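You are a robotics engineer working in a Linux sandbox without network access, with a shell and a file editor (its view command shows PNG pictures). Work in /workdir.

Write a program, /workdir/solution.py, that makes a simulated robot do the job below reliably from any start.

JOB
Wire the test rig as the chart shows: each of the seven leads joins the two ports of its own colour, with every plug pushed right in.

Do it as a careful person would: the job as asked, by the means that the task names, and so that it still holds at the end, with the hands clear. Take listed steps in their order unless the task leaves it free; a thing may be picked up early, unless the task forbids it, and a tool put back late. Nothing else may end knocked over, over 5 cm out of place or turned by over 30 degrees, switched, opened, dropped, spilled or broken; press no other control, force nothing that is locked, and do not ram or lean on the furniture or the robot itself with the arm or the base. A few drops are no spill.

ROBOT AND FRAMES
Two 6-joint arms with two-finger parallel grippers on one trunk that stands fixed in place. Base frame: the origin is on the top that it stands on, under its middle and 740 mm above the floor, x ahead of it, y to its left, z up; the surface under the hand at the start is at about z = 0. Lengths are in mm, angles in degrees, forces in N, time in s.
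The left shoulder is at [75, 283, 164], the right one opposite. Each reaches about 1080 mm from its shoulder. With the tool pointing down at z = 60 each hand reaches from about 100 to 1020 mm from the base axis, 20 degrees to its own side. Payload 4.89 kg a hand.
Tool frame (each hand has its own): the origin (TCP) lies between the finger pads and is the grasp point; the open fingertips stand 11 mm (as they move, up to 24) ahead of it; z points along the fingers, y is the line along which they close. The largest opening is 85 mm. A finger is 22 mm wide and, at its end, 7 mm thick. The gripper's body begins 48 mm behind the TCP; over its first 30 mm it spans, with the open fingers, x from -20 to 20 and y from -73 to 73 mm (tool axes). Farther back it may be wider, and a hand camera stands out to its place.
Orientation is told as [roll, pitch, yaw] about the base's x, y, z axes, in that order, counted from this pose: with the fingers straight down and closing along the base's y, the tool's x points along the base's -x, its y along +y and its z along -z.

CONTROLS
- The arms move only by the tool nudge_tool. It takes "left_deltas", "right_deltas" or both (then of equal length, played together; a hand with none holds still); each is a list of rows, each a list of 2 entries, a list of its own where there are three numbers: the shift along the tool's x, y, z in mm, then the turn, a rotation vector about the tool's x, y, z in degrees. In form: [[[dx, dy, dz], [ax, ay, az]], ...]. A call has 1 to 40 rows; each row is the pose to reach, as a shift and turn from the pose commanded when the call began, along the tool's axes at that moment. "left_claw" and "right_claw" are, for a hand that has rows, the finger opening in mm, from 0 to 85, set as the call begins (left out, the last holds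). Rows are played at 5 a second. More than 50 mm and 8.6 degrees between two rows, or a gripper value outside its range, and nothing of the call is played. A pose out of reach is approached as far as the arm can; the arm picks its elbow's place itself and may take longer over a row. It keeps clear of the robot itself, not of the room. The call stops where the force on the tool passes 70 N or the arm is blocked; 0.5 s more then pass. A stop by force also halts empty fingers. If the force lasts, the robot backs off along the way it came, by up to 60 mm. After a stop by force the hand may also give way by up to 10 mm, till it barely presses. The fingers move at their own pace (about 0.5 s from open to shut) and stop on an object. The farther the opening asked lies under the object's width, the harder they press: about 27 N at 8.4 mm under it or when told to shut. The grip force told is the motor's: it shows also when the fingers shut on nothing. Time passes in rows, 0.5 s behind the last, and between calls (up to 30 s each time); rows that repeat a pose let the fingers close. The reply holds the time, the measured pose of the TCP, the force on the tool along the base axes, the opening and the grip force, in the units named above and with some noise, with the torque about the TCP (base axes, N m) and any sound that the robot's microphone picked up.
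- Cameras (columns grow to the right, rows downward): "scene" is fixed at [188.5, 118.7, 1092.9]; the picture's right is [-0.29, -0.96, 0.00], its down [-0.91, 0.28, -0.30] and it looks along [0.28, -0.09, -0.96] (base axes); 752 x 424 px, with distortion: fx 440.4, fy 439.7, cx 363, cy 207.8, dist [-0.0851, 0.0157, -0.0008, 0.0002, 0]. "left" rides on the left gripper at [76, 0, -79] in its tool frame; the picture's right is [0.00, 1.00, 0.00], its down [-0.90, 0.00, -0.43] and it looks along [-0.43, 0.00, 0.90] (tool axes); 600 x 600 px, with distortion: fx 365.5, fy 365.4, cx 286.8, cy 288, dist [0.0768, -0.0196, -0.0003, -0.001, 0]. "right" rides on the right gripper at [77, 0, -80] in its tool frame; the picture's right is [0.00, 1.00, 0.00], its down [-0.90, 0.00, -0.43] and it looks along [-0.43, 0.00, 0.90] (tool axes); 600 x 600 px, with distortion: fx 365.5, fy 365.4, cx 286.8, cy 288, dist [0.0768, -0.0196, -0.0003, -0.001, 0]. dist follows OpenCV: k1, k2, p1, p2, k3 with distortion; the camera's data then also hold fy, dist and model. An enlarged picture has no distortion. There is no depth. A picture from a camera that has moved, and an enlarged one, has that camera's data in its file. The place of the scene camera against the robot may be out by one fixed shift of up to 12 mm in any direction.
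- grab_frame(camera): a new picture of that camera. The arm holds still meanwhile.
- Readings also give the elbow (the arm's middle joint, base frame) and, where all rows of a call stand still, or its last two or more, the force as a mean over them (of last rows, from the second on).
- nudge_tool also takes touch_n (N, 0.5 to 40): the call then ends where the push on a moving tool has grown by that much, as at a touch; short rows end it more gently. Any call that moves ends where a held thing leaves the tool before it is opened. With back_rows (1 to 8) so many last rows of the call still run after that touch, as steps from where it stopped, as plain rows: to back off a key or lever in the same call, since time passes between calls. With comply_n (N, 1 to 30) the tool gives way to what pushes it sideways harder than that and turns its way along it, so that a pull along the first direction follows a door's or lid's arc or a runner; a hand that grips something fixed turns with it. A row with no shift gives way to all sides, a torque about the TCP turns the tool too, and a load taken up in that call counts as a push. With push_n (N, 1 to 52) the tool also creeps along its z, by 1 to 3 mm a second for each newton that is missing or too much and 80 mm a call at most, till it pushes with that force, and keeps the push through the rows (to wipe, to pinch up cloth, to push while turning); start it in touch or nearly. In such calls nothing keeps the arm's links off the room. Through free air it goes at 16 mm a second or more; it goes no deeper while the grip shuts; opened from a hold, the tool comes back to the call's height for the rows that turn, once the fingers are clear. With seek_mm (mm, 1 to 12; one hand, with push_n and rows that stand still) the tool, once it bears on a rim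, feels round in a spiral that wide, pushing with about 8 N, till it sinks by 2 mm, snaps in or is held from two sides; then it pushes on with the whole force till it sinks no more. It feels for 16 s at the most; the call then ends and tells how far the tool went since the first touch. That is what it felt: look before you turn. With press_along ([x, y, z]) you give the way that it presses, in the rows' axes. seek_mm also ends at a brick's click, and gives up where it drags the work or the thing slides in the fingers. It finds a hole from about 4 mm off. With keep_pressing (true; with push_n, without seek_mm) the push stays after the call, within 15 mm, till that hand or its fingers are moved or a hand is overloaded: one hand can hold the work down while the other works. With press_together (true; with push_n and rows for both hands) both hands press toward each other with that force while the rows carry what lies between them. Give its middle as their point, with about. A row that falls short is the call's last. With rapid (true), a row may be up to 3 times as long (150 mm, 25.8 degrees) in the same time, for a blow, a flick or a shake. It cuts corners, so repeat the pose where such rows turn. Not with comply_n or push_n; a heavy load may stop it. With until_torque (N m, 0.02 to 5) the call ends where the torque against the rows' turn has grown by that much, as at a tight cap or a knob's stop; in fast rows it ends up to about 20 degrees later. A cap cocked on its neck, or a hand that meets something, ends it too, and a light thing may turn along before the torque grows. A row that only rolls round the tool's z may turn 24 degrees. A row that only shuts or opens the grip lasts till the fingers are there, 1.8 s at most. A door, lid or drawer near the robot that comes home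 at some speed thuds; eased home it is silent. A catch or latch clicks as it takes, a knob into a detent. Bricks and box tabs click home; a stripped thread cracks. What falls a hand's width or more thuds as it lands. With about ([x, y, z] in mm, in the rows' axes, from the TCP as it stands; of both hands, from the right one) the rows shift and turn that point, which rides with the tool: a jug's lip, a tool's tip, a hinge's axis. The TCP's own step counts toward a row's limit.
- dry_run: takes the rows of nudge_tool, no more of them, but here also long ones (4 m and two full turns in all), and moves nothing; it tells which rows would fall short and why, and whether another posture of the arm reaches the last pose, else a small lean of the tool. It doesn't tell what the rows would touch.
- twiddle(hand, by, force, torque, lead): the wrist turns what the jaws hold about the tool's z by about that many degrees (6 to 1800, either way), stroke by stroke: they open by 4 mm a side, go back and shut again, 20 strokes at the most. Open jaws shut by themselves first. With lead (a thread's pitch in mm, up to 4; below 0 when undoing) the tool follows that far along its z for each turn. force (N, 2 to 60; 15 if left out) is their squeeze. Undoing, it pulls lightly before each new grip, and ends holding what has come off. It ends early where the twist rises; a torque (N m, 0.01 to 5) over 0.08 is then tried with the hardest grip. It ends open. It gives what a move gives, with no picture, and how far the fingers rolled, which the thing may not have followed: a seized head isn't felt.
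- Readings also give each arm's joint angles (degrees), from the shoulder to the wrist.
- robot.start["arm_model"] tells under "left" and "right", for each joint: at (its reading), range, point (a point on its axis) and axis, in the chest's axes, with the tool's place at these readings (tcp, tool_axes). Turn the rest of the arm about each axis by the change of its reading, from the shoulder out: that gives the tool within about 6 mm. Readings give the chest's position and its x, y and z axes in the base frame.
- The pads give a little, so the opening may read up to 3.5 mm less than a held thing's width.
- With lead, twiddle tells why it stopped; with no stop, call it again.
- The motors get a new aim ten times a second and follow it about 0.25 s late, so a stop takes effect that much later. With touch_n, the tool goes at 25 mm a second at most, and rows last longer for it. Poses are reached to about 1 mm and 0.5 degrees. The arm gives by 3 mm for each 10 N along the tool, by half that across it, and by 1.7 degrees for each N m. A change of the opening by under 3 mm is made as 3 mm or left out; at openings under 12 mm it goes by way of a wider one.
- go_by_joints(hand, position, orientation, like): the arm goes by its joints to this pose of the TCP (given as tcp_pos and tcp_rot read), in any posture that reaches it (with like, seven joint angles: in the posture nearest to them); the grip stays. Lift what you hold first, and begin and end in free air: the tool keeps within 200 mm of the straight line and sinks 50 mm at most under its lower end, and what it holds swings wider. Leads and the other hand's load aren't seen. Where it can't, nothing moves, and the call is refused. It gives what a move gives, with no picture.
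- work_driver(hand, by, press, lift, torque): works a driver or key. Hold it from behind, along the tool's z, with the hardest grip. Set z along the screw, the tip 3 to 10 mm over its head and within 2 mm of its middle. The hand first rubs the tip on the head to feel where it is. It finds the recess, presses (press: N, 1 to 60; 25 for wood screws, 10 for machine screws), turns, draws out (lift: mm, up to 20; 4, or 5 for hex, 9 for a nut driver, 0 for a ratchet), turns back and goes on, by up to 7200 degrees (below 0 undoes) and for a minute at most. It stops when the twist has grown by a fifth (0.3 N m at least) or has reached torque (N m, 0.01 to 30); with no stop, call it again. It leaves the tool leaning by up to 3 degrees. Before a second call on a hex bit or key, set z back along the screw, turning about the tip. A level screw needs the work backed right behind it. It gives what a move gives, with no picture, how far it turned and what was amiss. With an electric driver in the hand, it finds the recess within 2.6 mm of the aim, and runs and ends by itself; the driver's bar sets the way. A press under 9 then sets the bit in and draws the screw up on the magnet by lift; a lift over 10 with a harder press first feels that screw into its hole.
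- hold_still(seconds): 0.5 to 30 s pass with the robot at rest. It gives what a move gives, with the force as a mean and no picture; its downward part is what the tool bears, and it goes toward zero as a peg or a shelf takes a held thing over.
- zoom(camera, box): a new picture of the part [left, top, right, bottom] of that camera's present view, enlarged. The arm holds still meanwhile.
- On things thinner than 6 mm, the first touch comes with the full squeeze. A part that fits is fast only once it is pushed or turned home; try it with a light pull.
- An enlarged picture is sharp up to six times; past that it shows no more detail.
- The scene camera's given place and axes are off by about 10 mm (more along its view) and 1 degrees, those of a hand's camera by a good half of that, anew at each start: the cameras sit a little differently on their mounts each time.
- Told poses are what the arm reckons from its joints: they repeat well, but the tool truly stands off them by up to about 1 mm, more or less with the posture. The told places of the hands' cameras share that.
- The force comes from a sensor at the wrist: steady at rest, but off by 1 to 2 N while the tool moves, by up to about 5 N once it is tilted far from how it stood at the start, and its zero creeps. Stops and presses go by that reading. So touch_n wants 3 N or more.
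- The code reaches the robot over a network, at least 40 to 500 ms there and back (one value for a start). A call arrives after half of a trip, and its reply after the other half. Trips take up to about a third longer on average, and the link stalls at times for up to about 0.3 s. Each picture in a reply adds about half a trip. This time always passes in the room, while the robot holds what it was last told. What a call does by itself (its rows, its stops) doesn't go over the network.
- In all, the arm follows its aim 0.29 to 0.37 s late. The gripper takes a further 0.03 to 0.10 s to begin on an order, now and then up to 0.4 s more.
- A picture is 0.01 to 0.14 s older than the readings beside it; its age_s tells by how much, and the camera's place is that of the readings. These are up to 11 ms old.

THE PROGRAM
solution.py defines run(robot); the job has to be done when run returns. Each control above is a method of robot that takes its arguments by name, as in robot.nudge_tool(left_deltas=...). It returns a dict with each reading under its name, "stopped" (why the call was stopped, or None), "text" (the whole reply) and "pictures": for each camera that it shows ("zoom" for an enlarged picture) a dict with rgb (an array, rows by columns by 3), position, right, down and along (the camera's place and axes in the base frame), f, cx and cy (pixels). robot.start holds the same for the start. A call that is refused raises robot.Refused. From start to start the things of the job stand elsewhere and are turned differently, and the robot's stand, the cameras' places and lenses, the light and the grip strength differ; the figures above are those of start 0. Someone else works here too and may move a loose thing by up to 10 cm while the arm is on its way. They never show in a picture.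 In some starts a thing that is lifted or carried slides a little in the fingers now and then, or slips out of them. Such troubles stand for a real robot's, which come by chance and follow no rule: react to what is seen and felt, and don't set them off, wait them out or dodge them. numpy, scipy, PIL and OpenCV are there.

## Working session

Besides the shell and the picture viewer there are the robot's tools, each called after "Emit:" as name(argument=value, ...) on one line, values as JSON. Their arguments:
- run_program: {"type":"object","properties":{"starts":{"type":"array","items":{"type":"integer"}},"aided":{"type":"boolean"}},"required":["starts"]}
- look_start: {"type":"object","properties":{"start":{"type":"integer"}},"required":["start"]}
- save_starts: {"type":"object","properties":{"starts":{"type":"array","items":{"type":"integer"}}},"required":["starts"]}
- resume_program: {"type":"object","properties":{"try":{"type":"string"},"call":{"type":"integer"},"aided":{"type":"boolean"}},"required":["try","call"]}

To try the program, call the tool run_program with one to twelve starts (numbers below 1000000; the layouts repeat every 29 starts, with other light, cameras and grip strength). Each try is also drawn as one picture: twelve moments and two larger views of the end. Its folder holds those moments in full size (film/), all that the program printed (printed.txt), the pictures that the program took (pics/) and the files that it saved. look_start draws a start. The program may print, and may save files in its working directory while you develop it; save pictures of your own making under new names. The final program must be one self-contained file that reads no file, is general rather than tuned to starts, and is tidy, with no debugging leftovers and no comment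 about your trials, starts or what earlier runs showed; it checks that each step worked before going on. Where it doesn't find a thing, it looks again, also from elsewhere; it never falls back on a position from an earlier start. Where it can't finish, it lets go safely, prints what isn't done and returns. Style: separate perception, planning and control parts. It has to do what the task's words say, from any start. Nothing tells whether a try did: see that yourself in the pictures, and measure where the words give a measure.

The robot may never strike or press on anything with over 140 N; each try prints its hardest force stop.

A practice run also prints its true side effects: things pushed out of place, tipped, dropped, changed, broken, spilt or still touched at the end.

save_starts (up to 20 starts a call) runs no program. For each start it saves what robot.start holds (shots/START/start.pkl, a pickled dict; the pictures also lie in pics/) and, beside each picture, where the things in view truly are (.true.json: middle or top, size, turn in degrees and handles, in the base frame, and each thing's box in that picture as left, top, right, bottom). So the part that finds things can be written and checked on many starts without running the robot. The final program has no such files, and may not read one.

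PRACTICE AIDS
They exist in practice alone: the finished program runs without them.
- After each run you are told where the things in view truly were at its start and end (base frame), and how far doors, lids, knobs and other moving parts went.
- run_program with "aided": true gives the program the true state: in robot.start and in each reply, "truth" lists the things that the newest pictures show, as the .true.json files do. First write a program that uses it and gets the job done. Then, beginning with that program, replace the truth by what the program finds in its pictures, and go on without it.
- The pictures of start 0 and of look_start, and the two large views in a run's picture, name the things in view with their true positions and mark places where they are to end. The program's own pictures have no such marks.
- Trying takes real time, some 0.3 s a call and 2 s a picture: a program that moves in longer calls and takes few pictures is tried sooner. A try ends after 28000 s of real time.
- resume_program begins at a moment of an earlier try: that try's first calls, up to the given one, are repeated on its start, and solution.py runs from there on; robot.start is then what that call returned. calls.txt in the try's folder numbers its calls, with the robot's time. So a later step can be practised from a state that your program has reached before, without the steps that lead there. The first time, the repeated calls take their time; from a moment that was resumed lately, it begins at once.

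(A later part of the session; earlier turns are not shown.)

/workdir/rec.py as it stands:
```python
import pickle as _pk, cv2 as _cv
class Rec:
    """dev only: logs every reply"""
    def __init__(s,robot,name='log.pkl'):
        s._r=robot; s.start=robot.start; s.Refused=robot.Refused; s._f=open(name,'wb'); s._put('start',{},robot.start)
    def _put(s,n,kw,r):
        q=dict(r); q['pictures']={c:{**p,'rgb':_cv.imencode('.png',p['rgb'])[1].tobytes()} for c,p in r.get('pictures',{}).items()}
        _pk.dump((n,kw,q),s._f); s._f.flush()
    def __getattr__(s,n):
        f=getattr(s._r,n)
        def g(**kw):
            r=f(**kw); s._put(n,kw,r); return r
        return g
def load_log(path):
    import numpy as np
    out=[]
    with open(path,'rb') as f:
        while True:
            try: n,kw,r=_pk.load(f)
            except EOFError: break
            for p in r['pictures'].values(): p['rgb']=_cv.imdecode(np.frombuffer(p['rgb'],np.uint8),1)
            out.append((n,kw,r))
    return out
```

Emit:
run_program(starts=[2,7,23,17])

```text
start 2: the program crashed; ended at 49 s after 39 calls; force stops 0; side effects: none; picture: runs/010_start2/film.png
truly, at the start (base frame, mm): purple rig lead middle [299.0, 476.0, 2.0]; purple rig plug middle [416.0, 508.0, 5.0], turned -91.0 degrees; purple rig plug middle [416.0, 442.0, 5.0], turned -91.0 degrees; black rig lead middle [277.0, 291.0, 3.0]; black rig plug middle [394.0, 322.0, 5.0], turned -90.0 degrees; black rig plug middle [394.0, 256.0, 5.0], turned -96.0 degrees; yellow rig lead middle [260.0, 131.0, 3.0]; yellow rig plug middle [378.0, 161.0, 6.0], turned -92.0 degrees; yellow rig plug middle [376.0, 95.0, 6.0], turned -92.0 degrees; white rig lead middle [167.0, 212.0, 3.0]; white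 rig plug middle [279.0, 203.0, 6.0], turned -109.0 degrees; white rig plug middle [280.0, 155.0, 6.0], turned -114.0 degrees; red rig lead middle [171.0, 6.0, 3.0]; red rig plug middle [287.0, 39.0, 6.0], turned -89.0 degrees; red rig plug middle [289.0, -26.0, 6.0], turned -94.0 degrees; blue rig lead middle [249.0, -82.0, 3.0]
truly, at the end (base frame, mm): purple rig lead middle [299.0, 476.0, 2.0]; purple rig plug middle [416.0, 508.0, 5.0], turned -91.0 degrees; purple rig plug middle [416.0, 442.0, 5.0], turned -91.0 degrees; black rig lead middle [277.0, 291.0, 3.0]; black rig plug middle [394.0, 322.0, 5.0], turned -90.0 degrees; black rig plug middle [394.0, 256.0, 5.0], turned -96.0 degrees; yellow rig lead middle [260.0, 131.0, 3.0]; yellow rig plug middle [378.0, 161.0, 6.0], turned -92.0 degrees; yellow rig plug middle [376.0, 95.0, 6.0], turned -92.0 degrees; white rig lead middle [167.0, 212.0, 3.0]; white rig plug middle [279.0, 203.0, 6.0], turned -109.0 degrees; white rig plug middle [280.0, 155.0, 6.0], turned -114.0 degrees; red rig lead middle [171.0, 6.0, 3.0]; red rig plug middle [287.0, 39.0, 6.0], turned -89.0 degrees; red rig plug middle [289.0, -26.0, 6.0], turned -94.0 degrees; blue rig lead middle [249.0, -82.0, 3.0]
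left ['purple', 'black', 'yellow', 'white'] 543.7 9
right ['red', 'blue', 'green'] 558.2 9
Traceback (most recent call last):
  File "solution.py", line 478, in run
    _run(Rec(robot))
    ~~~~^^^^^^^^^^^^
  File "solution.py", line 441, in run
    calibrate(hands)
    ~~~~~~~~~^^^^^^^
  File "solution.py", line 413, in calibrate
    spans[hand] = places[0], places[-1]
                  ~~~~~~^^^
IndexError: list index out of range

start 7: the program ran to its end; ended at 78 s after 60 calls; force stops 0; side effects: none; picture: runs/010_start7/film.png
truly, at the start (base frame, mm): purple rig lead middle [251.0, 429.0, 2.0]; purple rig plug middle [367.0, 393.0, 5.0], turned -123.0 degrees; purple rig plug middle [331.0, 338.0, 5.0], turned -123.0 degrees; black rig lead middle [322.0, 294.0, 6.0]; black rig plug middle [430.0, 342.0, 5.0], turned -80.0 degrees; black rig plug middle [442.0, 277.0, 5.0], turned -80.0 degrees; yellow rig lead middle [329.0, 212.0, 3.0]; yellow rig plug middle [450.0, 231.0, 6.0], turned -97.0 degrees; yellow rig plug middle [442.0, 166.0, 6.0], turned -97.0 degrees; white rig lead middle [329.0, 113.0, 3.0]; white rig plug middle [449.0, 134.0, 6.0], turned -96.0 degrees; white rig plug middle [442.0, 69.0, 6.0], turned -95.0 degrees; red rig lead middle [249.0, 80.0, 4.0]; red rig plug middle [365.0, 111.0, 6.0], turned -89.0 degrees; red rig plug middle [367.0, 46.0, 6.0], turned -93.0 degrees; blue rig lead middle [221.0, -151.0, 3.0]
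truly, at the end (base frame, mm): purple rig lead middle [251.0, 429.0, 2.0]; purple rig plug middle [367.0, 393.0, 5.0], turned -123.0 degrees; purple rig plug middle [331.0, 338.0, 5.0], turned -123.0 degrees; black rig lead middle [322.0, 294.0, 6.0]; black rig plug middle [430.0, 342.0, 5.0], turned -80.0 degrees; black rig plug middle [442.0, 277.0, 5.0], turned -80.0 degrees; yellow rig lead middle [329.0, 212.0, 3.0]; yellow rig plug middle [450.0, 231.0, 6.0], turned -97.0 degrees; yellow rig plug middle [442.0, 166.0, 6.0], turned -97.0 degrees; white rig lead middle [329.0, 113.0, 3.0]; white rig plug middle [449.0, 134.0, 6.0], turned -96.0 degrees; white rig plug middle [442.0, 69.0, 6.0], turned -95.0 degrees; red rig lead middle [249.0, 80.0, 4.0]; red rig plug middle [365.0, 111.0, 6.0], turned -89.0 degrees; red rig plug middle [367.0, 46.0, 6.0], turned -93.0 degrees; blue rig lead middle [221.0, -151.0, 3.0]
left [] 514.9621470015388 3
right [] 507.1282969394341 2
left [-1.01  2.72 -5.39  0.34  0.11 -0.02] err 0.29 yaw -0.24
   purple [510.2  483.55  42.27] 7
   black [510.21 396.56  42.29] 9
   black [510.11 312.46  42.13] 9
   purple [509.98 270.45  42.19] 10
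   yellow [509.9  228.43  42.15] 10
   white [509.77 188.51  42.18] 6
   red [509.79 148.49  42.16] 5
   yellow [508.83  76.63  42.73] 3
   white [508.31  36.82  43.  ] 2
   red [508.32  -2.97  43.07] 2
   green [509.54 -44.93  41.76] 1
right [ 0.79 -2.49  6.51  0.02  0.38  0.15] err 0.12 yaw 0.06
   white [509.99 190.77  42.34] 2
   red [509.97 150.67  42.36] 2
   yellow [509.45  78.37  42.75] 5
   white [509.5   38.49  42.62] 5
   red [509.87  -1.54  42.47] 6
   green [510.02 -42.47  42.33] 9
   blue [510.03 -85.48  42.26] 9
   blue [ 510.17 -180.55   42.26] 9
   green [ 510.24 -287.57   42.19] 6

start 23: the program ran to its end; ended at 71 s after 60 calls; force stops 0; side effects: none; picture: runs/010_start23/film.png
truly, at the start (base frame, mm): purple rig lead middle [282.0, 357.0, 2.0]; purple rig plug middle [402.0, 380.0, 5.0], turned -95.0 degrees; purple rig plug middle [396.0, 314.0, 5.0], turned -95.0 degrees; black rig lead middle [324.0, 137.0, 3.0]; black rig plug middle [447.0, 170.0, 5.0], turned -89.0 degrees; black rig plug middle [434.0, 103.0, 5.0], turned -87.0 degrees; yellow rig lead middle [278.0, 82.0, 4.0]; yellow rig plug middle [387.0, 137.0, 6.0], turned -78.0 degrees; yellow rig plug middle [400.0, 73.0, 6.0], turned -80.0 degrees; white rig lead middle [311.0, -60.0, 3.0]; white rig plug middle [399.0, 25.0, 6.0], turned -62.0 degrees; white rig plug middle [430.0, -33.0, 6.0], turned -62.0 degrees; red rig lead middle [341.0, -153.0, 3.0]; red rig plug middle [442.0, -85.0, 6.0], turned -72.0 degrees; red rig plug middle [463.0, -147.0, 6.0], turned -72.0 degrees; blue rig lead middle [344.0, -218.0, 6.0]
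truly, at the end (base frame, mm): purple rig lead middle [282.0, 357.0, 2.0]; purple rig plug middle [402.0, 380.0, 5.0], turned -95.0 degrees; purple rig plug middle [396.0, 314.0, 5.0], turned -95.0 degrees; black rig lead middle [324.0, 137.0, 3.0]; black rig plug middle [447.0, 170.0, 5.0], turned -89.0 degrees; black rig plug middle [434.0, 103.0, 5.0], turned -87.0 degrees; yellow rig lead middle [278.0, 82.0, 4.0]; yellow rig plug middle [387.0, 137.0, 6.0], turned -78.0 degrees; yellow rig plug middle [400.0, 73.0, 6.0], turned -80.0 degrees; white rig lead middle [311.0, -60.0, 3.0]; white rig plug middle [399.0, 25.0, 6.0], turned -62.0 degrees; white rig plug middle [430.0, -33.0, 6.0], turned -62.0 degrees; red rig lead middle [341.0, -153.0, 3.0]; red rig plug middle [442.0, -85.0, 6.0], turned -72.0 degrees; red rig plug middle [463.0, -147.0, 6.0], turned -72.0 degrees; blue rig lead middle [344.0, -218.0, 6.0]
left [] 502.7767354488914 3
right [] 516.2018146785344 2
left [ 2.59  0.65 12.27  0.35  0.28  0.82] err 0.20 yaw -0.10
   purple [510.45 385.56  42.38] 7
   black [510.53 298.46  42.41] 10
   black [510.39 214.35  42.38] 10
   purple [510.44 172.34  42.26] 10
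   yellow [510.31 130.32  42.34] 9
   white [510.17  90.31  42.28] 5
   red [510.22  50.32  42.27] 5
   yellow [509.83 -21.9   42.3 ] 2
   white [509.63 -61.87  42.36] 2
   red [ 509.82 -101.93   42.34] 2
right [ 3.94 -1.55 -6.33  0.12  0.53  0.02] err 0.11 yaw 0.02
   red [509.74  50.33  42.05] 3
   yellow [509.54 -21.79  42.31] 3
   white [509.42 -61.81  42.29] 5
   red [ 509.73 -101.89   42.11] 6
   green [ 509.82 -142.81   42.09] 9
   blue [ 509.81 -185.81   42.04] 9
   blue [ 509.77 -280.83   42.07] 10
   green [ 509.72 -387.87   42.07] 7

start 17: the program crashed; ended at 63 s after 39 calls; force stops 0; side effects: none; picture: runs/010_start17/film.png
truly, at the start (base frame, mm): purple rig lead middle [255.0, 425.0, 2.0]; purple rig plug middle [373.0, 454.0, 5.0], turned -92.0 degrees; purple rig plug middle [371.0, 388.0, 5.0], turned -92.0 degrees; black rig lead middle [162.0, 169.0, 3.0]; black rig plug middle [279.0, 203.0, 5.0], turned -90.0 degrees; black rig plug middle [279.0, 137.0, 5.0], turned -90.0 degrees; yellow rig lead middle [245.0, 82.0, 5.0]; yellow rig plug middle [344.0, 149.0, 6.0], turned -77.0 degrees; yellow rig plug middle [358.0, 85.0, 6.0], turned -77.0 degrees; white rig lead middle [198.0, -32.0, 3.0]; white rig plug middle [285.0, 52.0, 6.0], turned -62.0 degrees; white rig plug middle [317.0, -5.0, 6.0], turned -62.0 degrees; red rig lead middle [230.0, -59.0, 4.0]; red rig plug middle [364.0, -51.0, 6.0], turned -96.0 degrees; red rig plug middle [323.0, -118.0, 6.0], turned -101.0 degrees; blue rig lead middle [113.0, -192.0, 3.0]
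truly, at the end (base frame, mm): purple rig lead middle [255.0, 425.0, 2.0]; purple rig plug middle [371.0, 388.0, 5.0], turned -92.0 degrees; black rig lead middle [162.0, 169.0, 3.0]; black rig plug middle [279.0, 203.0, 5.0], turned -90.0 degrees; black rig plug middle [279.0, 137.0, 5.0], turned -90.0 degrees; yellow rig lead middle [245.0, 82.0, 5.0]; yellow rig plug middle [344.0, 149.0, 6.0], turned -77.0 degrees; yellow rig plug middle [358.0, 85.0, 6.0], turned -77.0 degrees; white rig lead middle [198.0, -32.0, 3.0]; white rig plug middle [285.0, 52.0, 6.0], turned -62.0 degrees; white rig plug middle [317.0, -5.0, 6.0], turned -62.0 degrees; red rig lead middle [230.0, -59.0, 4.0]; red rig plug middle [364.0, -51.0, 6.0], turned -96.0 degrees; red rig plug middle [323.0, -118.0, 6.0], turned -101.0 degrees; blue rig lead middle [113.0, -192.0, 3.0]; blue rig plug middle [235.0, -190.0, 5.0], turned -105.0 degrees
left ['purple', 'black', 'yellow', 'white'] 503.4 9
right ['red', 'blue', 'green'] 525.8 9
Traceback (most recent call last):
  File "solution.py", line 478, in run
    _run(Rec(robot))
    ~~~~^^^^^^^^^^^^
  File "solution.py", line 441, in run
    calibrate(hands)
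    ~~~~~~~~~^^^^^^^
  File "solution.py", line 413, in calibrate
    spans[hand] = places[0], places[-1]
                  ~~~~~~^^^
IndexError: list index out of range
```

```bash
cd /workdir; ls runs; for r in $(ls -d runs/* | tail -4); do echo $r; cat $r/printed.txt; done
```

```text
003_start0
004_start0
005_start0
006_start0
007_start0
008_start0
009_start0
010_start17
010_start2
010_start23
010_start7
runs/010_start17
left ['purple', 'black', 'yellow', 'white'] 503.4 9
right ['red', 'blue', 'green'] 525.8 9
Traceback (most recent call last):
  File "solution.py", line 478, in run
    _run(Rec(robot))
    ~~~~^^^^^^^^^^^^
  File "solution.py", line 441, in run
    calibrate(hands)
    ~~~~~~~~~^^^^^^^
  File "solution.py", line 413, in calibrate
    spans[hand] = places[0], places[-1]
                  ~~~~~~^^^
IndexError: list index out of range
runs/010_start2
left ['purple', 'black', 'yellow', 'white'] 543.7 9
right ['red', 'blue', 'green'] 558.2 9
Traceback (most recent call last):
  File "solution.py", line 478, in run
    _run(Rec(robot))
    ~~~~^^^^^^^^^^^^
  File "solution.py", line 441, in run
    calibrate(hands)
    ~~~~~~~~~^^^^^^^
  File "solution.py", line 413, in calibrate
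    spans[hand] = places[0], places[-1]
                  ~~~~~~^^^
IndexError: list index out of range
runs/010_start23
left [] 502.7767354488914 3
right [] 516.2018146785344 2
left [ 2.59  0.65 12.27  0.35  0.28  0.82] err 0.20 yaw -0.10
   purple [510.45 385.56  42.38] 7
   black [510.53 298.46  42.41] 10
   black [510.39 214.35  42.38] 10
   purple [510.44 172.34  42.26] 10
   yellow [510.31 130.32  42.34] 9
   white [510.17  90.31  42.28] 5
   red [510.22  50.32  42.27] 5
   yellow [509.83 -21.9   42.3 ] 2
   white [509.63 -61.87  42.36] 2
   red [ 509.82 -101.93   42.34] 2
right [ 3.94 -1.55 -6.33  0.12  0.53  0.02] err 0.11 yaw 0.02
   red [509.74  50.33  42.05] 3
   yellow [509.54 -21.79  42.31] 3
   white [509.42 -61.81  42.29] 5
   red [ 509.73 -101.89   42.11] 6
   green [ 509.82 -142.81   42.09] 9
   blue [ 509.81 -185.81   42.04] 9
   blue [ 509.77 -280.83   42.07] 10
   green [ 509.72 -387.87   42.07] 7
runs/010_start7
left [] 514.9621470015388 3
right [] 507.1282969394341 2
left [-1.01  2.72 -5.39  0.34  0.11 -0.02] err 0.29 yaw -0.24
   purple [510.2  483.55  42.27] 7
   black [510.21 396.56  42.29] 9
   black [510.11 312.46  42.13] 9
   purple [509.98 270.45  42.19] 10
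   yellow [509.9  228.43  42.15] 10
   white [509.77 188.51  42.18] 6
   red [509.79 148.49  42.16] 5
   yellow [508.83  76.63  42.73] 3
   white [508.31  36.82  43.  ] 2
   red [508.32  -2.97  43.07] 2
   green [509.54 -44.93  41.76] 1
right [ 0.79 -2.49  6.51  0.02  0.38  0.15] err 0.12 yaw 0.06
   white [509.99 190.77  42.34] 2
   red [509.97 150.67  42.36] 2
   yellow [509.45  78.37  42.75] 5
   white [509.5   38.49  42.62] 5
   red [509.87  -1.54  42.47] 6
   green [510.02 -42.47  42.33] 9
   blue [510.03 -85.48  42.26] 9
   blue [ 510.17 -180.55   42.26] 9
   green [ 510.24 -287.57   42.19] 6
```

```bash
cd /workdir && ls && cat build.py && cat src/10_base.py && cat src/20_view.py
```

```text
build.py
core.py
exp1.py
exp2.py
exp3.py
exp4.py
lib0.py
lib1.py
mont.py
pics
rec.py
runs
shots
solution.py
src
start0
v
import sys,glob
dev=sys.argv[1:] 
src=''.join(open(f).read() for f in sorted(glob.glob('src/*.py')))
open('core.py','w').write(src)
if dev:
    src+='\n'+open('rec.py').read()
    for d in dev:
        if d!='rec': src+='\n'+open(d).read()
    src+='\n_run=run\ndef run(robot):\n    _run(Rec(robot))\n'
open('solution.py','w').write(src)
"""Wire the test rig: push both plugs of each lead into the two ports of its colour.

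Lengths are in mm, angles in degrees and forces in N; places are in the base frame.
"""
from dataclasses import dataclass, field

import cv2
import numpy as np
from scipy import ndimage
from scipy.optimize import least_squares
from scipy.spatial.transform import Rotation


# =============================================================================
# The parts, the hand, and geometry
# =============================================================================

@dataclass(frozen=True)
class Kind:
    """A kind of plug: a boot, a body and a pin, one behind the other."""
    width: float
    height: float
    pin_width: float
    pin_height: float
    pin_length: float
    collar: float = 0.0             # length of the metal ring that ends the body
    tilts: tuple = (12, 8)          # leans of the hand that keep it off the devices

    @property
    def flat(self):
        return self.width > self.height


PHONO = Kind(11.5, 11.5, 3.2, 3.2, 9.7, collar=4.0)
KINDS = {
    "purple": Kind(16.0, 9.0, 12.0, 4.5, 9.0),
    "black": Kind(10.0, 10.0, 5.5, 5.5, 9.0),
    "yellow": PHONO,
    "white": PHONO,
    "red": PHONO,
    "blue": Kind(20.0, 10.0, 14.0, 4.5, 9.0, tilts=(17, 15)),
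    "green": Kind(9.0, 9.0, 3.5, 3.5, 14.0),
}
BODY, BOOT, CORD = 28.0, 9.0, 4.0   # body length, boot length, cord thickness
BOOT_WIDTHS = (5.2, 7.6)            # at the cord and at the body
PATCH = (28.0, 24.0)                # the coloured patch round a port
HUES = {"red": 5, "yellow": 50, "green": 130, "blue": 220, "purple": 275}

SERVES = {"left": ("purple", "black", "yellow", "white"), "right": ("red", "blue", "green")}
OUTWARD = {"left": 1.0, "right": -1.0}
FINGER_TIP = 24.0                   # ahead of the TCP, at small openings
FINGER_HALF = 11.0                  # half a finger's width
FINGER_THICK = 7.0
LENS = np.array([77.0, 0.0, -80.0])           # the hand camera, in the tool frame
LENS_AXIS = np.array([-0.43, 0.0, 0.903])

UP = np.array([0.0, 0.0, 1.0])


def from_rpy(rpy):
    """The tool's axes for a reading of roll, pitch and yaw."""
    return Rotation.from_euler("xyz", rpy, degrees=True).as_matrix() @ np.diag([-1.0, 1.0, -1.0])


def attitude(tilt=0.0, yaw=0.0, roll=0.0):
    """Tool axes with the fingers pointing down and, by tilt, ahead along yaw."""
    return from_rpy([roll, -tilt, yaw])


def turn(rotvec):
    return Rotation.from_rotvec(rotvec, degrees=True).as_matrix()


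def turn_between(axes, other):
    """The rotation vector, in the first frame, that leads to the second."""
    return Rotation.from_matrix(axes.T @ other).as_rotvec(degrees=True)


def heading(yaw):
    yaw = np.radians(yaw)
    return np.stack([np.cos(yaw), np.sin(yaw), np.zeros_like(yaw)], -1)


def wrap(angle):
    return (angle + 180.0) % 360.0 - 180.0


def ramp(value, low, high):
    return np.clip((value - low) / (high - low), 0.0, 1.0)


# =============================================================================
# Perception: cameras and ports
# =============================================================================

class View:
    """A picture with the pose of its camera, corrected for how the camera sits on its mount."""

    def __init__(self, picture, mount):
        self.rgb = picture["rgb"]
        self.told_place = np.array(picture["position"], float)
        told = np.array([picture["right"], picture["down"], picture["along"]], float).T
        self.told_axes = Rotation.from_matrix(told).as_matrix()
        self.focal = np.array([picture["f"], picture.get("fy", picture["f"])], float)
        self.centre = np.array([picture["cx"], picture["cy"]], float) - 0.5
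        self.dist = picture.get("dist", np.zeros(5))
        self.remount(mount)

    def remount(self, mount):
        self.place = self.told_place + self.told_axes @ mount[:3]
        self.axes = self.told_axes @ turn(mount[3:])

    def project(self, points):
        local = (np.asarray(points, float) - self.place) @ self.axes
        depth = np.maximum(local[..., 2], 1.0)
        x, y = local[..., 0] / depth, local[..., 1] / depth
        k1, k2, p1, p2, k3 = self.dist
        r2 = np.minimum(x * x + y * y, 2.0)
        gain = 1 + r2 * (k1 + r2 * (k2 + r2 * k3))
        bent = np.stack([x * gain + 2 * p1 * x * y + p2 * (r2 + 2 * x * x),
                         y * gain + 2 * p2 * x * y + p1 * (r2 + 2 * y * y)], -1)
        return bent * self.focal + self.centre

    def sample(self, grid):
        """The colours at a two-dimensional grid of points, and which of them are in the picture."""
        pixels = self.project(grid).astype(np.float32)
        inside = np.all((pixels >= 1) & (pixels <= np.array(self.rgb.shape[1::-1]) - 2), -1)
        colours = cv2.remap(self.rgb, pixels, None, cv2.INTER_LINEAR, borderMode=cv2.BORDER_REPLICATE)
        return colours.astype(np.float32), inside


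def plane_grid(origin, down, across, rows, columns):
    """Points of a plane: rows are offsets along down, columns offsets along across."""
    return (np.asarray(origin, float) + np.multiply.outer(rows, down)[:, None]
            + np.multiply.outer(columns, across)[None, :])


def steps(half, step):
    count = int(round(half / step))
    return np.arange(-count, count + 1) * step


def peak_offset(before, at, after):
    """Where a parabola through three neighbouring values has its top, in steps from the middle."""
    return float(np.clip(0.5 * (before - after) / min(before - 2 * at + after, -1e-9), -1, 1))


def hue_and_saturation(rgb):
    hsv = cv2.cvtColor(np.asarray(rgb, np.float32).reshape(-1, 1, 3), cv2.COLOR_RGB2HSV)
    return hsv[:, 0, 0].reshape(rgb.shape[:-1]), hsv[:, 0, 1].reshape(rgb.shape[:-1])


def framed_holes(view, face_x):
    """Points of the upright plane at face_x that look like a rectangle with a hole in its middle."""
    step = 0.5
    grid = plane_grid([face_x, view.place[1], 45.0], UP, heading(90.0), steps(80, step), steps(300, step))
    image, inside = view.sample(grid)
    image = np.sqrt(cv2.GaussianBlur(image, (0, 0), 1.0))
    inside = cv2.erode(inside.astype(np.uint8), np.ones((7, 7))) > 0
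    upright = np.linalg.norm(cv2.Sobel(image, -1, 1, 0), axis=2) * inside
    level = np.linalg.norm(cv2.Sobel(image, -1, 0, 1), axis=2) * inside
    hole = 2 * cv2.blur(np.hypot(upright, level), (17, 17))
    side_edges = cv2.dilate(np.maximum(upright - level, 0), np.ones((1, 5)))
    top_edges = cv2.dilate(np.maximum(level - upright, 0), np.ones((5, 1)))
    best = np.zeros(hole.shape, np.float32)
    for scale in 1.08 ** np.arange(-3, 4):
        a, b = (int(round(scale * size / 2 / step)) for size in PATCH)
        sides = cv2.erode(side_edges, np.ones((int(1.3 * b) | 1, 1)))
        tops = cv2.erode(top_edges, np.ones((1, int(1.3 * a) | 1)))
        score = np.min([np.roll(sides, a, 1), np.roll(sides, -a, 1),
                        np.roll(tops, b, 0), np.roll(tops, -b, 0), hole], 0)
        best = np.maximum(best, cv2.GaussianBlur(score, (0, 0), 1.5))
    return grid[(best == ndimage.maximum_filter(best, 49)) & (best > 1.0)]


def symmetry_centre(view, point):
    """The centre of the point-symmetric pattern near a point of the panel, and how symmetric it is."""
    step = 0.2
    point = np.array(point, float)
    for reach in (15, 4, 4):
        image, inside = view.sample(plane_grid(point, UP, heading(90.0), steps(14.5, step), steps(17, step)))
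        image = cv2.GaussianBlur(image, (0, 0), 1) - cv2.GaussianBlur(image, (0, 0), 8)
        turned = np.ascontiguousarray(image[::-1, ::-1][reach:-reach, reach:-reach])
        match = cv2.matchTemplate(image, turned, cv2.TM_CCOEFF_NORMED)
        row, column = np.add(np.unravel_index(match[1:-1, 1:-1].argmax(), (2 * reach - 1,) * 2), 1)
        point[1] += (column - reach + peak_offset(*match[row, column - 1:column + 2])) * step / 2
        point[2] += (row - reach + peak_offset(*match[row - 1:row + 2, column])) * step / 2
    return point, match.max() * inside.all()


def patch_colour(view, point):
    """The name of the colour above and below a port's hole."""
    rows = np.array([-8.0, -7.0, -6.0, 6.0, 7.0, 8.0])
    colours, _ = view.sample(plane_grid(point, UP, heading(90.0), rows, steps(9, 1.0)))
    table = np.median(view.rgb[:len(view.rgb) // 3].reshape(-1, 3), 0) + 1.0
    colour = np.median(colours.reshape(-1, 3), 0) / table
    hue, saturation = hue_and_saturation(colour)
    if saturation > 0.35:
        return min(HUES, key=lambda name: abs(wrap(hue - HUES[name])))
    return "white" if colour.mean() > 0.6 else "black"


@dataclass(eq=False)
class Port:
    colour: str
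    place: np.ndarray
    sightings: list = field(default_factory=list)       # pairs of a view and a pixel


class PortMap:
    """The ports as one hand's camera sees them, solved together with that camera's mount."""

    def __init__(self, face_x):
        self.face_x = face_x
        self.mount = np.zeros(6)
        self.views = []
        self.ports = []

    def add(self, view):
        self.views.append(view)
        for guess in framed_holes(view, self.face_x):
            point, symmetry = symmetry_centre(view, guess)
            if symmetry < 0.8:
                continue
            colour = patch_colour(view, point)
            known = [p for p in self.ports if p.colour == colour and abs(p.place[1] - point[1]) < 45]
            if not known:
                known = [Port(colour, point)]
                self.ports += known
            known[0].sightings.append((view, view.project(point)))
        if self.ports:
            self.solve()

    def solve(self):
        seen = {view: [] for view in self.views}
        for index, port in enumerate(self.ports):
            for view, pixel in port.sightings:
                seen[view].append((index, *pixel))
        seen = {view: np.array(rows) for view, rows in seen.items() if rows}

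        def errors(unknowns):
            mount, places = unknowns[:6], unknowns[6:].reshape(-1, 3)
            parts = [mount / [8, 8, 12, 1, 1, 1], (places[:, 0] - places[:, 0].mean()) / 20,
                     [(places[:, 0].mean() - self.face_x) / 200]]
            for view, rows in seen.items():
                view.remount(mount)
                parts.append((view.project(places[rows[:, 0].astype(int)]) - rows[:, 1:]).ravel() / 0.4)
            return np.concatenate(parts)

        start = np.concatenate([self.mount] + [port.place for port in self.ports])
        result = least_squares(errors, start, loss="soft_l1", f_scale=2.0, x_scale="jac", max_nfev=60)
        self.mount = result.x[:6]
        for port, place in zip(self.ports, result.x[6:].reshape(-1, 3)):
            port.place = place
        self.face_x = float(np.median([port.place[0] for port in self.ports]))
        self.error = float(np.sqrt(np.mean(result.fun[7 + len(self.ports):] ** 2))) * 0.4

    def of_colour(self, colour):
        """The two ports of a colour that were seen most often, the left one first."""
        ports = sorted((p for p in self.ports if p.colour == colour), key=lambda p: -len(p.sightings))
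        return sorted(ports[:2], key=lambda p: -p.place[1])

    def lacks(self, colours):
        return [colour for colour in colours if len(self.of_colour(colour)) < 2]

    def yaw(self):
        """The direction in which the plugs go in."""
        places = np.array([port.place for port in self.ports if len(port.sightings) > 1])
        return float(-np.degrees(np.arctan(np.polyfit(places[:, 1], places[:, 0], 1)[0])))
```

```bash
cd /workdir && cat src/60_control.py src/70_ports.py src/90_run.py rec.py mont.py; ls runs runs/010_start2 runs/010_start2/pics
```

```text
# =============================================================================
# Control: the hands
# =============================================================================

class Setback(Exception):
    """A step didn't work; the job goes on from a new look."""


class Hand:
    """One arm with its gripper and camera. It keeps track of the pose that was last commanded."""

    def __init__(self, robot, side):
        self.robot, self.side = robot, side
        self.reply = robot.start
        self.aim, self.aim_axes = self.pose()
        self.map = PortMap(face_x=self.aim[0])
        self.sounds = []

    def pose(self):
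        return np.array(self.reply[self.side + "_tcp_pos"], float), from_rpy(self.reply[self.side + "_tcp_rot"])

    @property
    def force(self):
        return np.array(self.reply[self.side + "_contact_force"], float)

    @property
    def opening(self):
        return float(self.reply[self.side + "_gripper_width"])

    def path(self, poses, step):
        """Poses no more than a step apart, from the present aim through the given ones."""
        path = [(self.aim, self.aim_axes)]
        for place, axes in poses:
            start, start_axes = path[-1]
            shift, swing = np.asarray(place, float) - start, turn_between(start_axes, axes)
            count = int(np.ceil(max(np.linalg.norm(shift) / step, np.linalg.norm(swing) / 8.0, 1e-3)))
            path += [(start + shift * k / count, start_axes @ turn(swing * k / count)) for k in range(1, count + 1)]
        return path[1:]

    def rows(self, path):
        return [[(self.aim_axes.T @ (place - self.aim)).tolist(), turn_between(self.aim_axes, axes).tolist()]
                for place, axes in path]

    def reaches(self, *poses):
        text = self.robot.dry_run(**{self.side + "_deltas": self.rows(poses)})["text"]
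        return "fall short" not in text

    def move(self, *poses, step=40.0, opening=None, touch=None):
        """Go through the poses, or hold still. Tells whether the last pose was reached."""
        path = self.path(poses or [(self.aim, self.aim_axes)], step)
        options = {} if touch is None else {"touch_n": touch}
        if opening is not None:
            options[self.side + "_claw"] = float(opening)
        for first in range(0, len(path), 40):
            part = path[first:first + 40]
            reply = self.robot.nudge_tool(**{self.side + "_deltas": self.rows(part)}, **options)
            if not self.take_in(reply, part):
                return False
        return True

    def take_in(self, reply, path):
        """Bring the aim up to date after a call that played the path."""
        self.reply = reply
        self.sounds += [str(reply["heard"])] if "heard" in reply else []
        place, axes = self.pose()
        if reply["stopped"] and "row's line" in reply["stopped"]:
            fine = self.path(path, 0.1)
            self.aim, self.aim_axes = min(fine, key=lambda pose: np.linalg.norm(pose[0] - place))
            return False
        if reply["stopped"] or self.side + " hand out of reach" in reply["text"]:
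            self.aim, self.aim_axes = place, axes
            return False
        self.aim, self.aim_axes = path[-1]
        if np.linalg.norm(self.force) < 5.0:
            share = 1.0 if np.linalg.norm(place - self.aim) > 2.0 else 0.2
            self.aim = self.aim + share * (place - self.aim)
            self.aim_axes = self.aim_axes @ turn(share * turn_between(self.aim_axes, axes))
        return True

    def look(self):
        return View(self.robot.grab_frame(camera=self.side)["pictures"][self.side], self.map.mount)

    def look_closely(self, point, radius):
        """An enlarged picture of what lies within the radius of a point."""
        picture = self.robot.start["pictures"][self.side]
        place, axes = self.pose()
        start_place = np.array(self.robot.start[self.side + "_tcp_pos"], float)
        start_axes = from_rpy(self.robot.start[self.side + "_tcp_rot"])
        as_at_start = start_place + start_axes @ axes.T @ (point - place)
        view = View(picture, self.map.mount)
        size = view.rgb.shape[0]
        half = np.clip(radius * view.focal[0] / np.linalg.norm(as_at_start - view.place), size / 12, size / 2)
        middle = np.clip(view.project(as_at_start), half, size - half)
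        box = [int(v) for v in (*(middle - half), *(middle + half))]
        return View(self.robot.zoom(camera=self.side, box=box)["pictures"]["zoom"], self.map.mount)


def move_together(goals):
    """Move several hands at once, each to its own pose, with open fingers."""
    paths = {hand: hand.path([pose], 40.0) for hand, pose in goals.items()}
    length = max(len(path) for path in paths.values())
    options = {}
    for hand, path in paths.items():
        options[hand.side + "_deltas"] = hand.rows(path + path[-1:] * (length - len(path)))
        options[hand.side + "_claw"] = 85.0
    reply = next(iter(goals)).robot.nudge_tool(**options)
    return all([hand.take_in(reply, path) for hand, path in paths.items()])


# =============================================================================
# The job
# =============================================================================

def camera_on(target, distance, axes):
    """The tool pose that puts the target in the middle of the hand's picture."""
    return target - axes @ (LENS + distance * LENS_AXIS), axes


def find_ports(hands):
    """Sweep each hand's camera along the rig, from its own end inward, until it has seen its ports."""
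    ends = {hand: hand.aim[1] + 60 * OUTWARD[hand.side] for hand in hands}
    axes = attitude(tilt=20)
    move_together({hand: (np.array([390.0, y, 220.0]), axes) for hand, y in ends.items()})
    for hand, end in ends.items():
        for x, z, offsets in ((390, 220, (0, -130, -260, -390)), (350, 200, (60, -70, -200, -330, -450))):
            for count, offset in enumerate(offsets):
                if count > 1 and not hand.map.lacks(SERVES[hand.side]):
                    break
                hand.move(([x, end + offset * OUTWARD[hand.side], z], axes))
                hand.map.add(hand.look())
            if not hand.map.lacks(SERVES[hand.side]):
                break
        hand.move(([390.0, end, 220.0], axes))


def calibrate(hands):
    """Look at the ports from many sides, which fixes both their places and the cameras' mounts."""
    spans = {}
    for hand in hands:
        places = [p.place for colour in SERVES[hand.side] for p in hand.map.of_colour(colour)]
        places.sort(key=lambda place: -place[1] * OUTWARD[hand.side])
        spans[hand] = places[0], places[-1]

    def along(hand, share):
        outer, inner = spans[hand]
        return outer + share * (inner - outer)

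    stances = ((0.25, 10, 0, 0, 280), (0.30, 25, 0, 20, 250), (0.30, 30, 25, 0, 250), (0.25, 42, 0, 0, 240),
               (0.40, 30, -25, 0, 250), (0.40, 25, 0, -20, 250))
    for share, tilt, yaw, roll, distance in stances:
        move_together({hand: camera_on(along(hand, share), distance,
                                       attitude(tilt, yaw * OUTWARD[hand.side], roll * OUTWARD[hand.side]))
                       for hand in hands})
        for hand in hands:
            hand.map.add(hand.look())
    close = lambda hand, share: (along(hand, share) + [-65.0, 0.0, 40.0], attitude(tilt=14))
    move_together({hand: close(hand, 0.0) for hand in hands})
    for hand in hands:
        for share in np.linspace(0.0, 1.0, 5):
            hand.move(close(hand, share))
            hand.map.add(hand.look())
        hand.move(close(hand, 0.0))


def run(robot):
    hands = [Hand(robot, side) for side in SERVES]
    find_ports(hands)
    np.set_printoptions(precision=2,suppress=True,linewidth=200)
    for hand in hands: print(hand.side,hand.map.lacks(SERVES[hand.side]),hand.map.face_x,len(hand.map.views))
    calibrate(hands)
    for hand in hands:
        m=hand.map
        print(hand.side,m.mount,'err %.2f yaw %.2f'%(m.error,m.yaw()))
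        for p in sorted(m.ports,key=lambda p:-p.place[1]): print('  ',p.colour,p.place,len(p.sightings))
    import pickle; pickle.dump({h.side:(h.map.mount,[(p.colour,p.place) for p in h.map.ports]) for h in hands},open('cal.pkl','wb'))
    fx=hands[0].map.face_x; mid=np.mean([p.place[1] for p in hands[0].map.of_colour('yellow')])-54
    for yl,yr in ((370,-100),(130,-330)):
        move_together({hands[0]:([fx-120,mid+yl,230],attitude(0)),hands[1]:([fx-120,mid+yr,230],attitude(0))})
        for h in hands: h.look()
import pickle as _pk, cv2 as _cv
class Rec:
    """dev only: logs every reply"""
    def __init__(s,robot,name='log.pkl'):
        s._r=robot; s.start=robot.start; s.Refused=robot.Refused; s._f=open(name,'wb'); s._put('start',{},robot.start)
    def _put(s,n,kw,r):
        q=dict(r); q['pictures']={c:{**p,'rgb':_cv.imencode('.png',p['rgb'])[1].tobytes()} for c,p in r.get('pictures',{}).items()}
        _pk.dump((n,kw,q),s._f); s._f.flush()
    def __getattr__(s,n):
        f=getattr(s._r,n)
        def g(**kw):
            r=f(**kw); s._put(n,kw,r); return r
        return g
def load_log(path):
    import numpy as np
    out=[]
    with open(path,'rb') as f:
        while True:
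            try: n,kw,r=_pk.load(f)
            except EOFError: break
            for p in r['pictures'].values(): p['rgb']=_cv.imdecode(np.frombuffer(p['rgb'],np.uint8),1)
            out.append((n,kw,r))
    return out
import sys, cv2, numpy as np
def mont(ims, cols, out=None, scale=1.0):
    ims=[cv2.imread(i) if isinstance(i,str) else i for i in ims]
    if scale!=1: ims=[cv2.resize(i,None,fx=scale,fy=scale,interpolation=cv2.INTER_AREA if scale<1 else cv2.INTER_CUBIC) for i in ims]
    h=max(i.shape[0] for i in ims); w=max(i.shape[1] for i in ims)
    rows=(len(ims)+cols-1)//cols
    M=np.zeros((rows*h,cols*w,3),np.uint8)
    for k,i in enumerate(ims):
        if i.ndim==2: i=cv2.cvtColor(i,cv2.COLOR_GRAY2BGR)
        M[k//cols*h:k//cols*h+i.shape[0],k%cols*w:k%cols*w+i.shape[1]]=i
    if out: cv2.imwrite(out,M)
    return M
if __name__=='__main__':
    mont(sys.argv[4:],int(sys.argv[2]),sys.argv[1],float(sys.argv[3]))
runs:
003_start0
004_start0
005_start0
006_start0
007_start0
008_start0
009_start0
010_start17
010_start2
010_start23
010_start7

runs/010_start2:
calls.txt
film
film.png
log.pkl
pics
printed.txt
solution.py

runs/010_start2/pics:
000_left.json
000_left.png
000_right.json
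000_right.png
000_scene.json
000_scene.png
003_left.json
003_left.png
006_left.json
006_left.png
008_left.json
008_left.png
010_left.json
010_left.png
013_left.json
013_left.png
015_left.json
015_left.png
017_left.json
017_left.png
020_left.json
020_left.png
022_left.json
022_left.png
026_right.json
026_right.png
028_right.json
028_right.png
031_right.json
031_right.png
033_right.json
033_right.png
036_right.json
036_right.png
038_right.json
038_right.png
040_right.json
040_right.png
043_right.json
043_right.png
045_right.json
045_right.png
```

```bash
cd /workdir && python3 mont.py v/a.png 3 0.7 runs/010_start2/pics/000_scene.png runs/010_start2/pics/000_left.png runs/010_start2/pics/003_left.png runs/010_start17/pics/000_scene.png runs/010_start17/pics/000_left.png runs/010_start17/pics/003_left.png; python3 - <<'E'
import pickle
for s in range(29):
    d=pickle.load(open(f'shots/{s}/start.pkl','rb'))
    print(s,d['left_tcp_pos'],d['right_tcp_pos'])
E
```

```text
0 [551.5, 337.3, 379.5] [525.9, -195.4, 347.8]
1 [518.4, 372.4, 380.6] [561.3, -0.9, 308.5]
2 [543.7, 421.5, 344.2] [558.2, -54.4, 327.3]
3 [583.4, 435.1, 288.3] [543.1, -142.3, 332.7]
4 [502.0, 250.3, 376.1] [529.3, -185.9, 329.8]
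5 [566.0, 185.0, 319.4] [561.9, -354.1, 347.4]
6 [479.2, 291.8, 334.2] [589.5, -194.2, 303.1]
7 [513.8, 344.0, 313.1] [467.7, -79.8, 339.5]
8 [539.8, 153.9, 327.6] [554.6, -245.5, 328.1]
9 [504.5, 472.0, 307.8] [465.8, -93.3, 370.7]
10 [547.5, 235.6, 372.0] [574.9, -174.6, 348.8]
11 [596.9, 452.3, 358.2] [536.7, -163.9, 316.3]
12 [527.6, 191.5, 310.9] [579.1, -350.4, 304.4]
13 [534.6, 408.3, 340.9] [558.1, -58.9, 296.2]
14 [489.4, 274.3, 393.4] [520.2, -210.7, 319.8]
15 [502.1, 250.3, 317.5] [564.4, -239.5, 324.5]
16 [554.4, 314.3, 393.4] [467.7, -83.0, 350.8]
17 [503.4, 247.3, 333.1] [525.8, -197.3, 361.1]
18 [533.0, 428.3, 314.8] [557.1, -70.3, 315.8]
19 [522.2, 433.6, 294.6] [471.5, -56.0, 388.2]
20 [544.5, 414.4, 384.9] [538.0, -156.9, 340.9]
21 [671.4, 357.3, 291.9] [533.9, -172.4, 387.5]
22 [527.7, 191.1, 317.7] [499.3, -255.6, 326.4]
23 [528.6, 289.1, 378.1] [500.9, -252.6, 288.4]
24 [610.0, 275.1, 334.6] [491.8, -268.7, 360.7]
25 [454.2, 137.0, 392.8] [530.3, -308.8, 341.4]
26 [582.6, 288.1, 355.8] [602.1, -212.9, 343.3]
27 [529.3, 186.5, 351.9] [560.5, -227.8, 389.5]
28 [559.3, 198.4, 343.6] [551.7, -261.0, 362.1]
```

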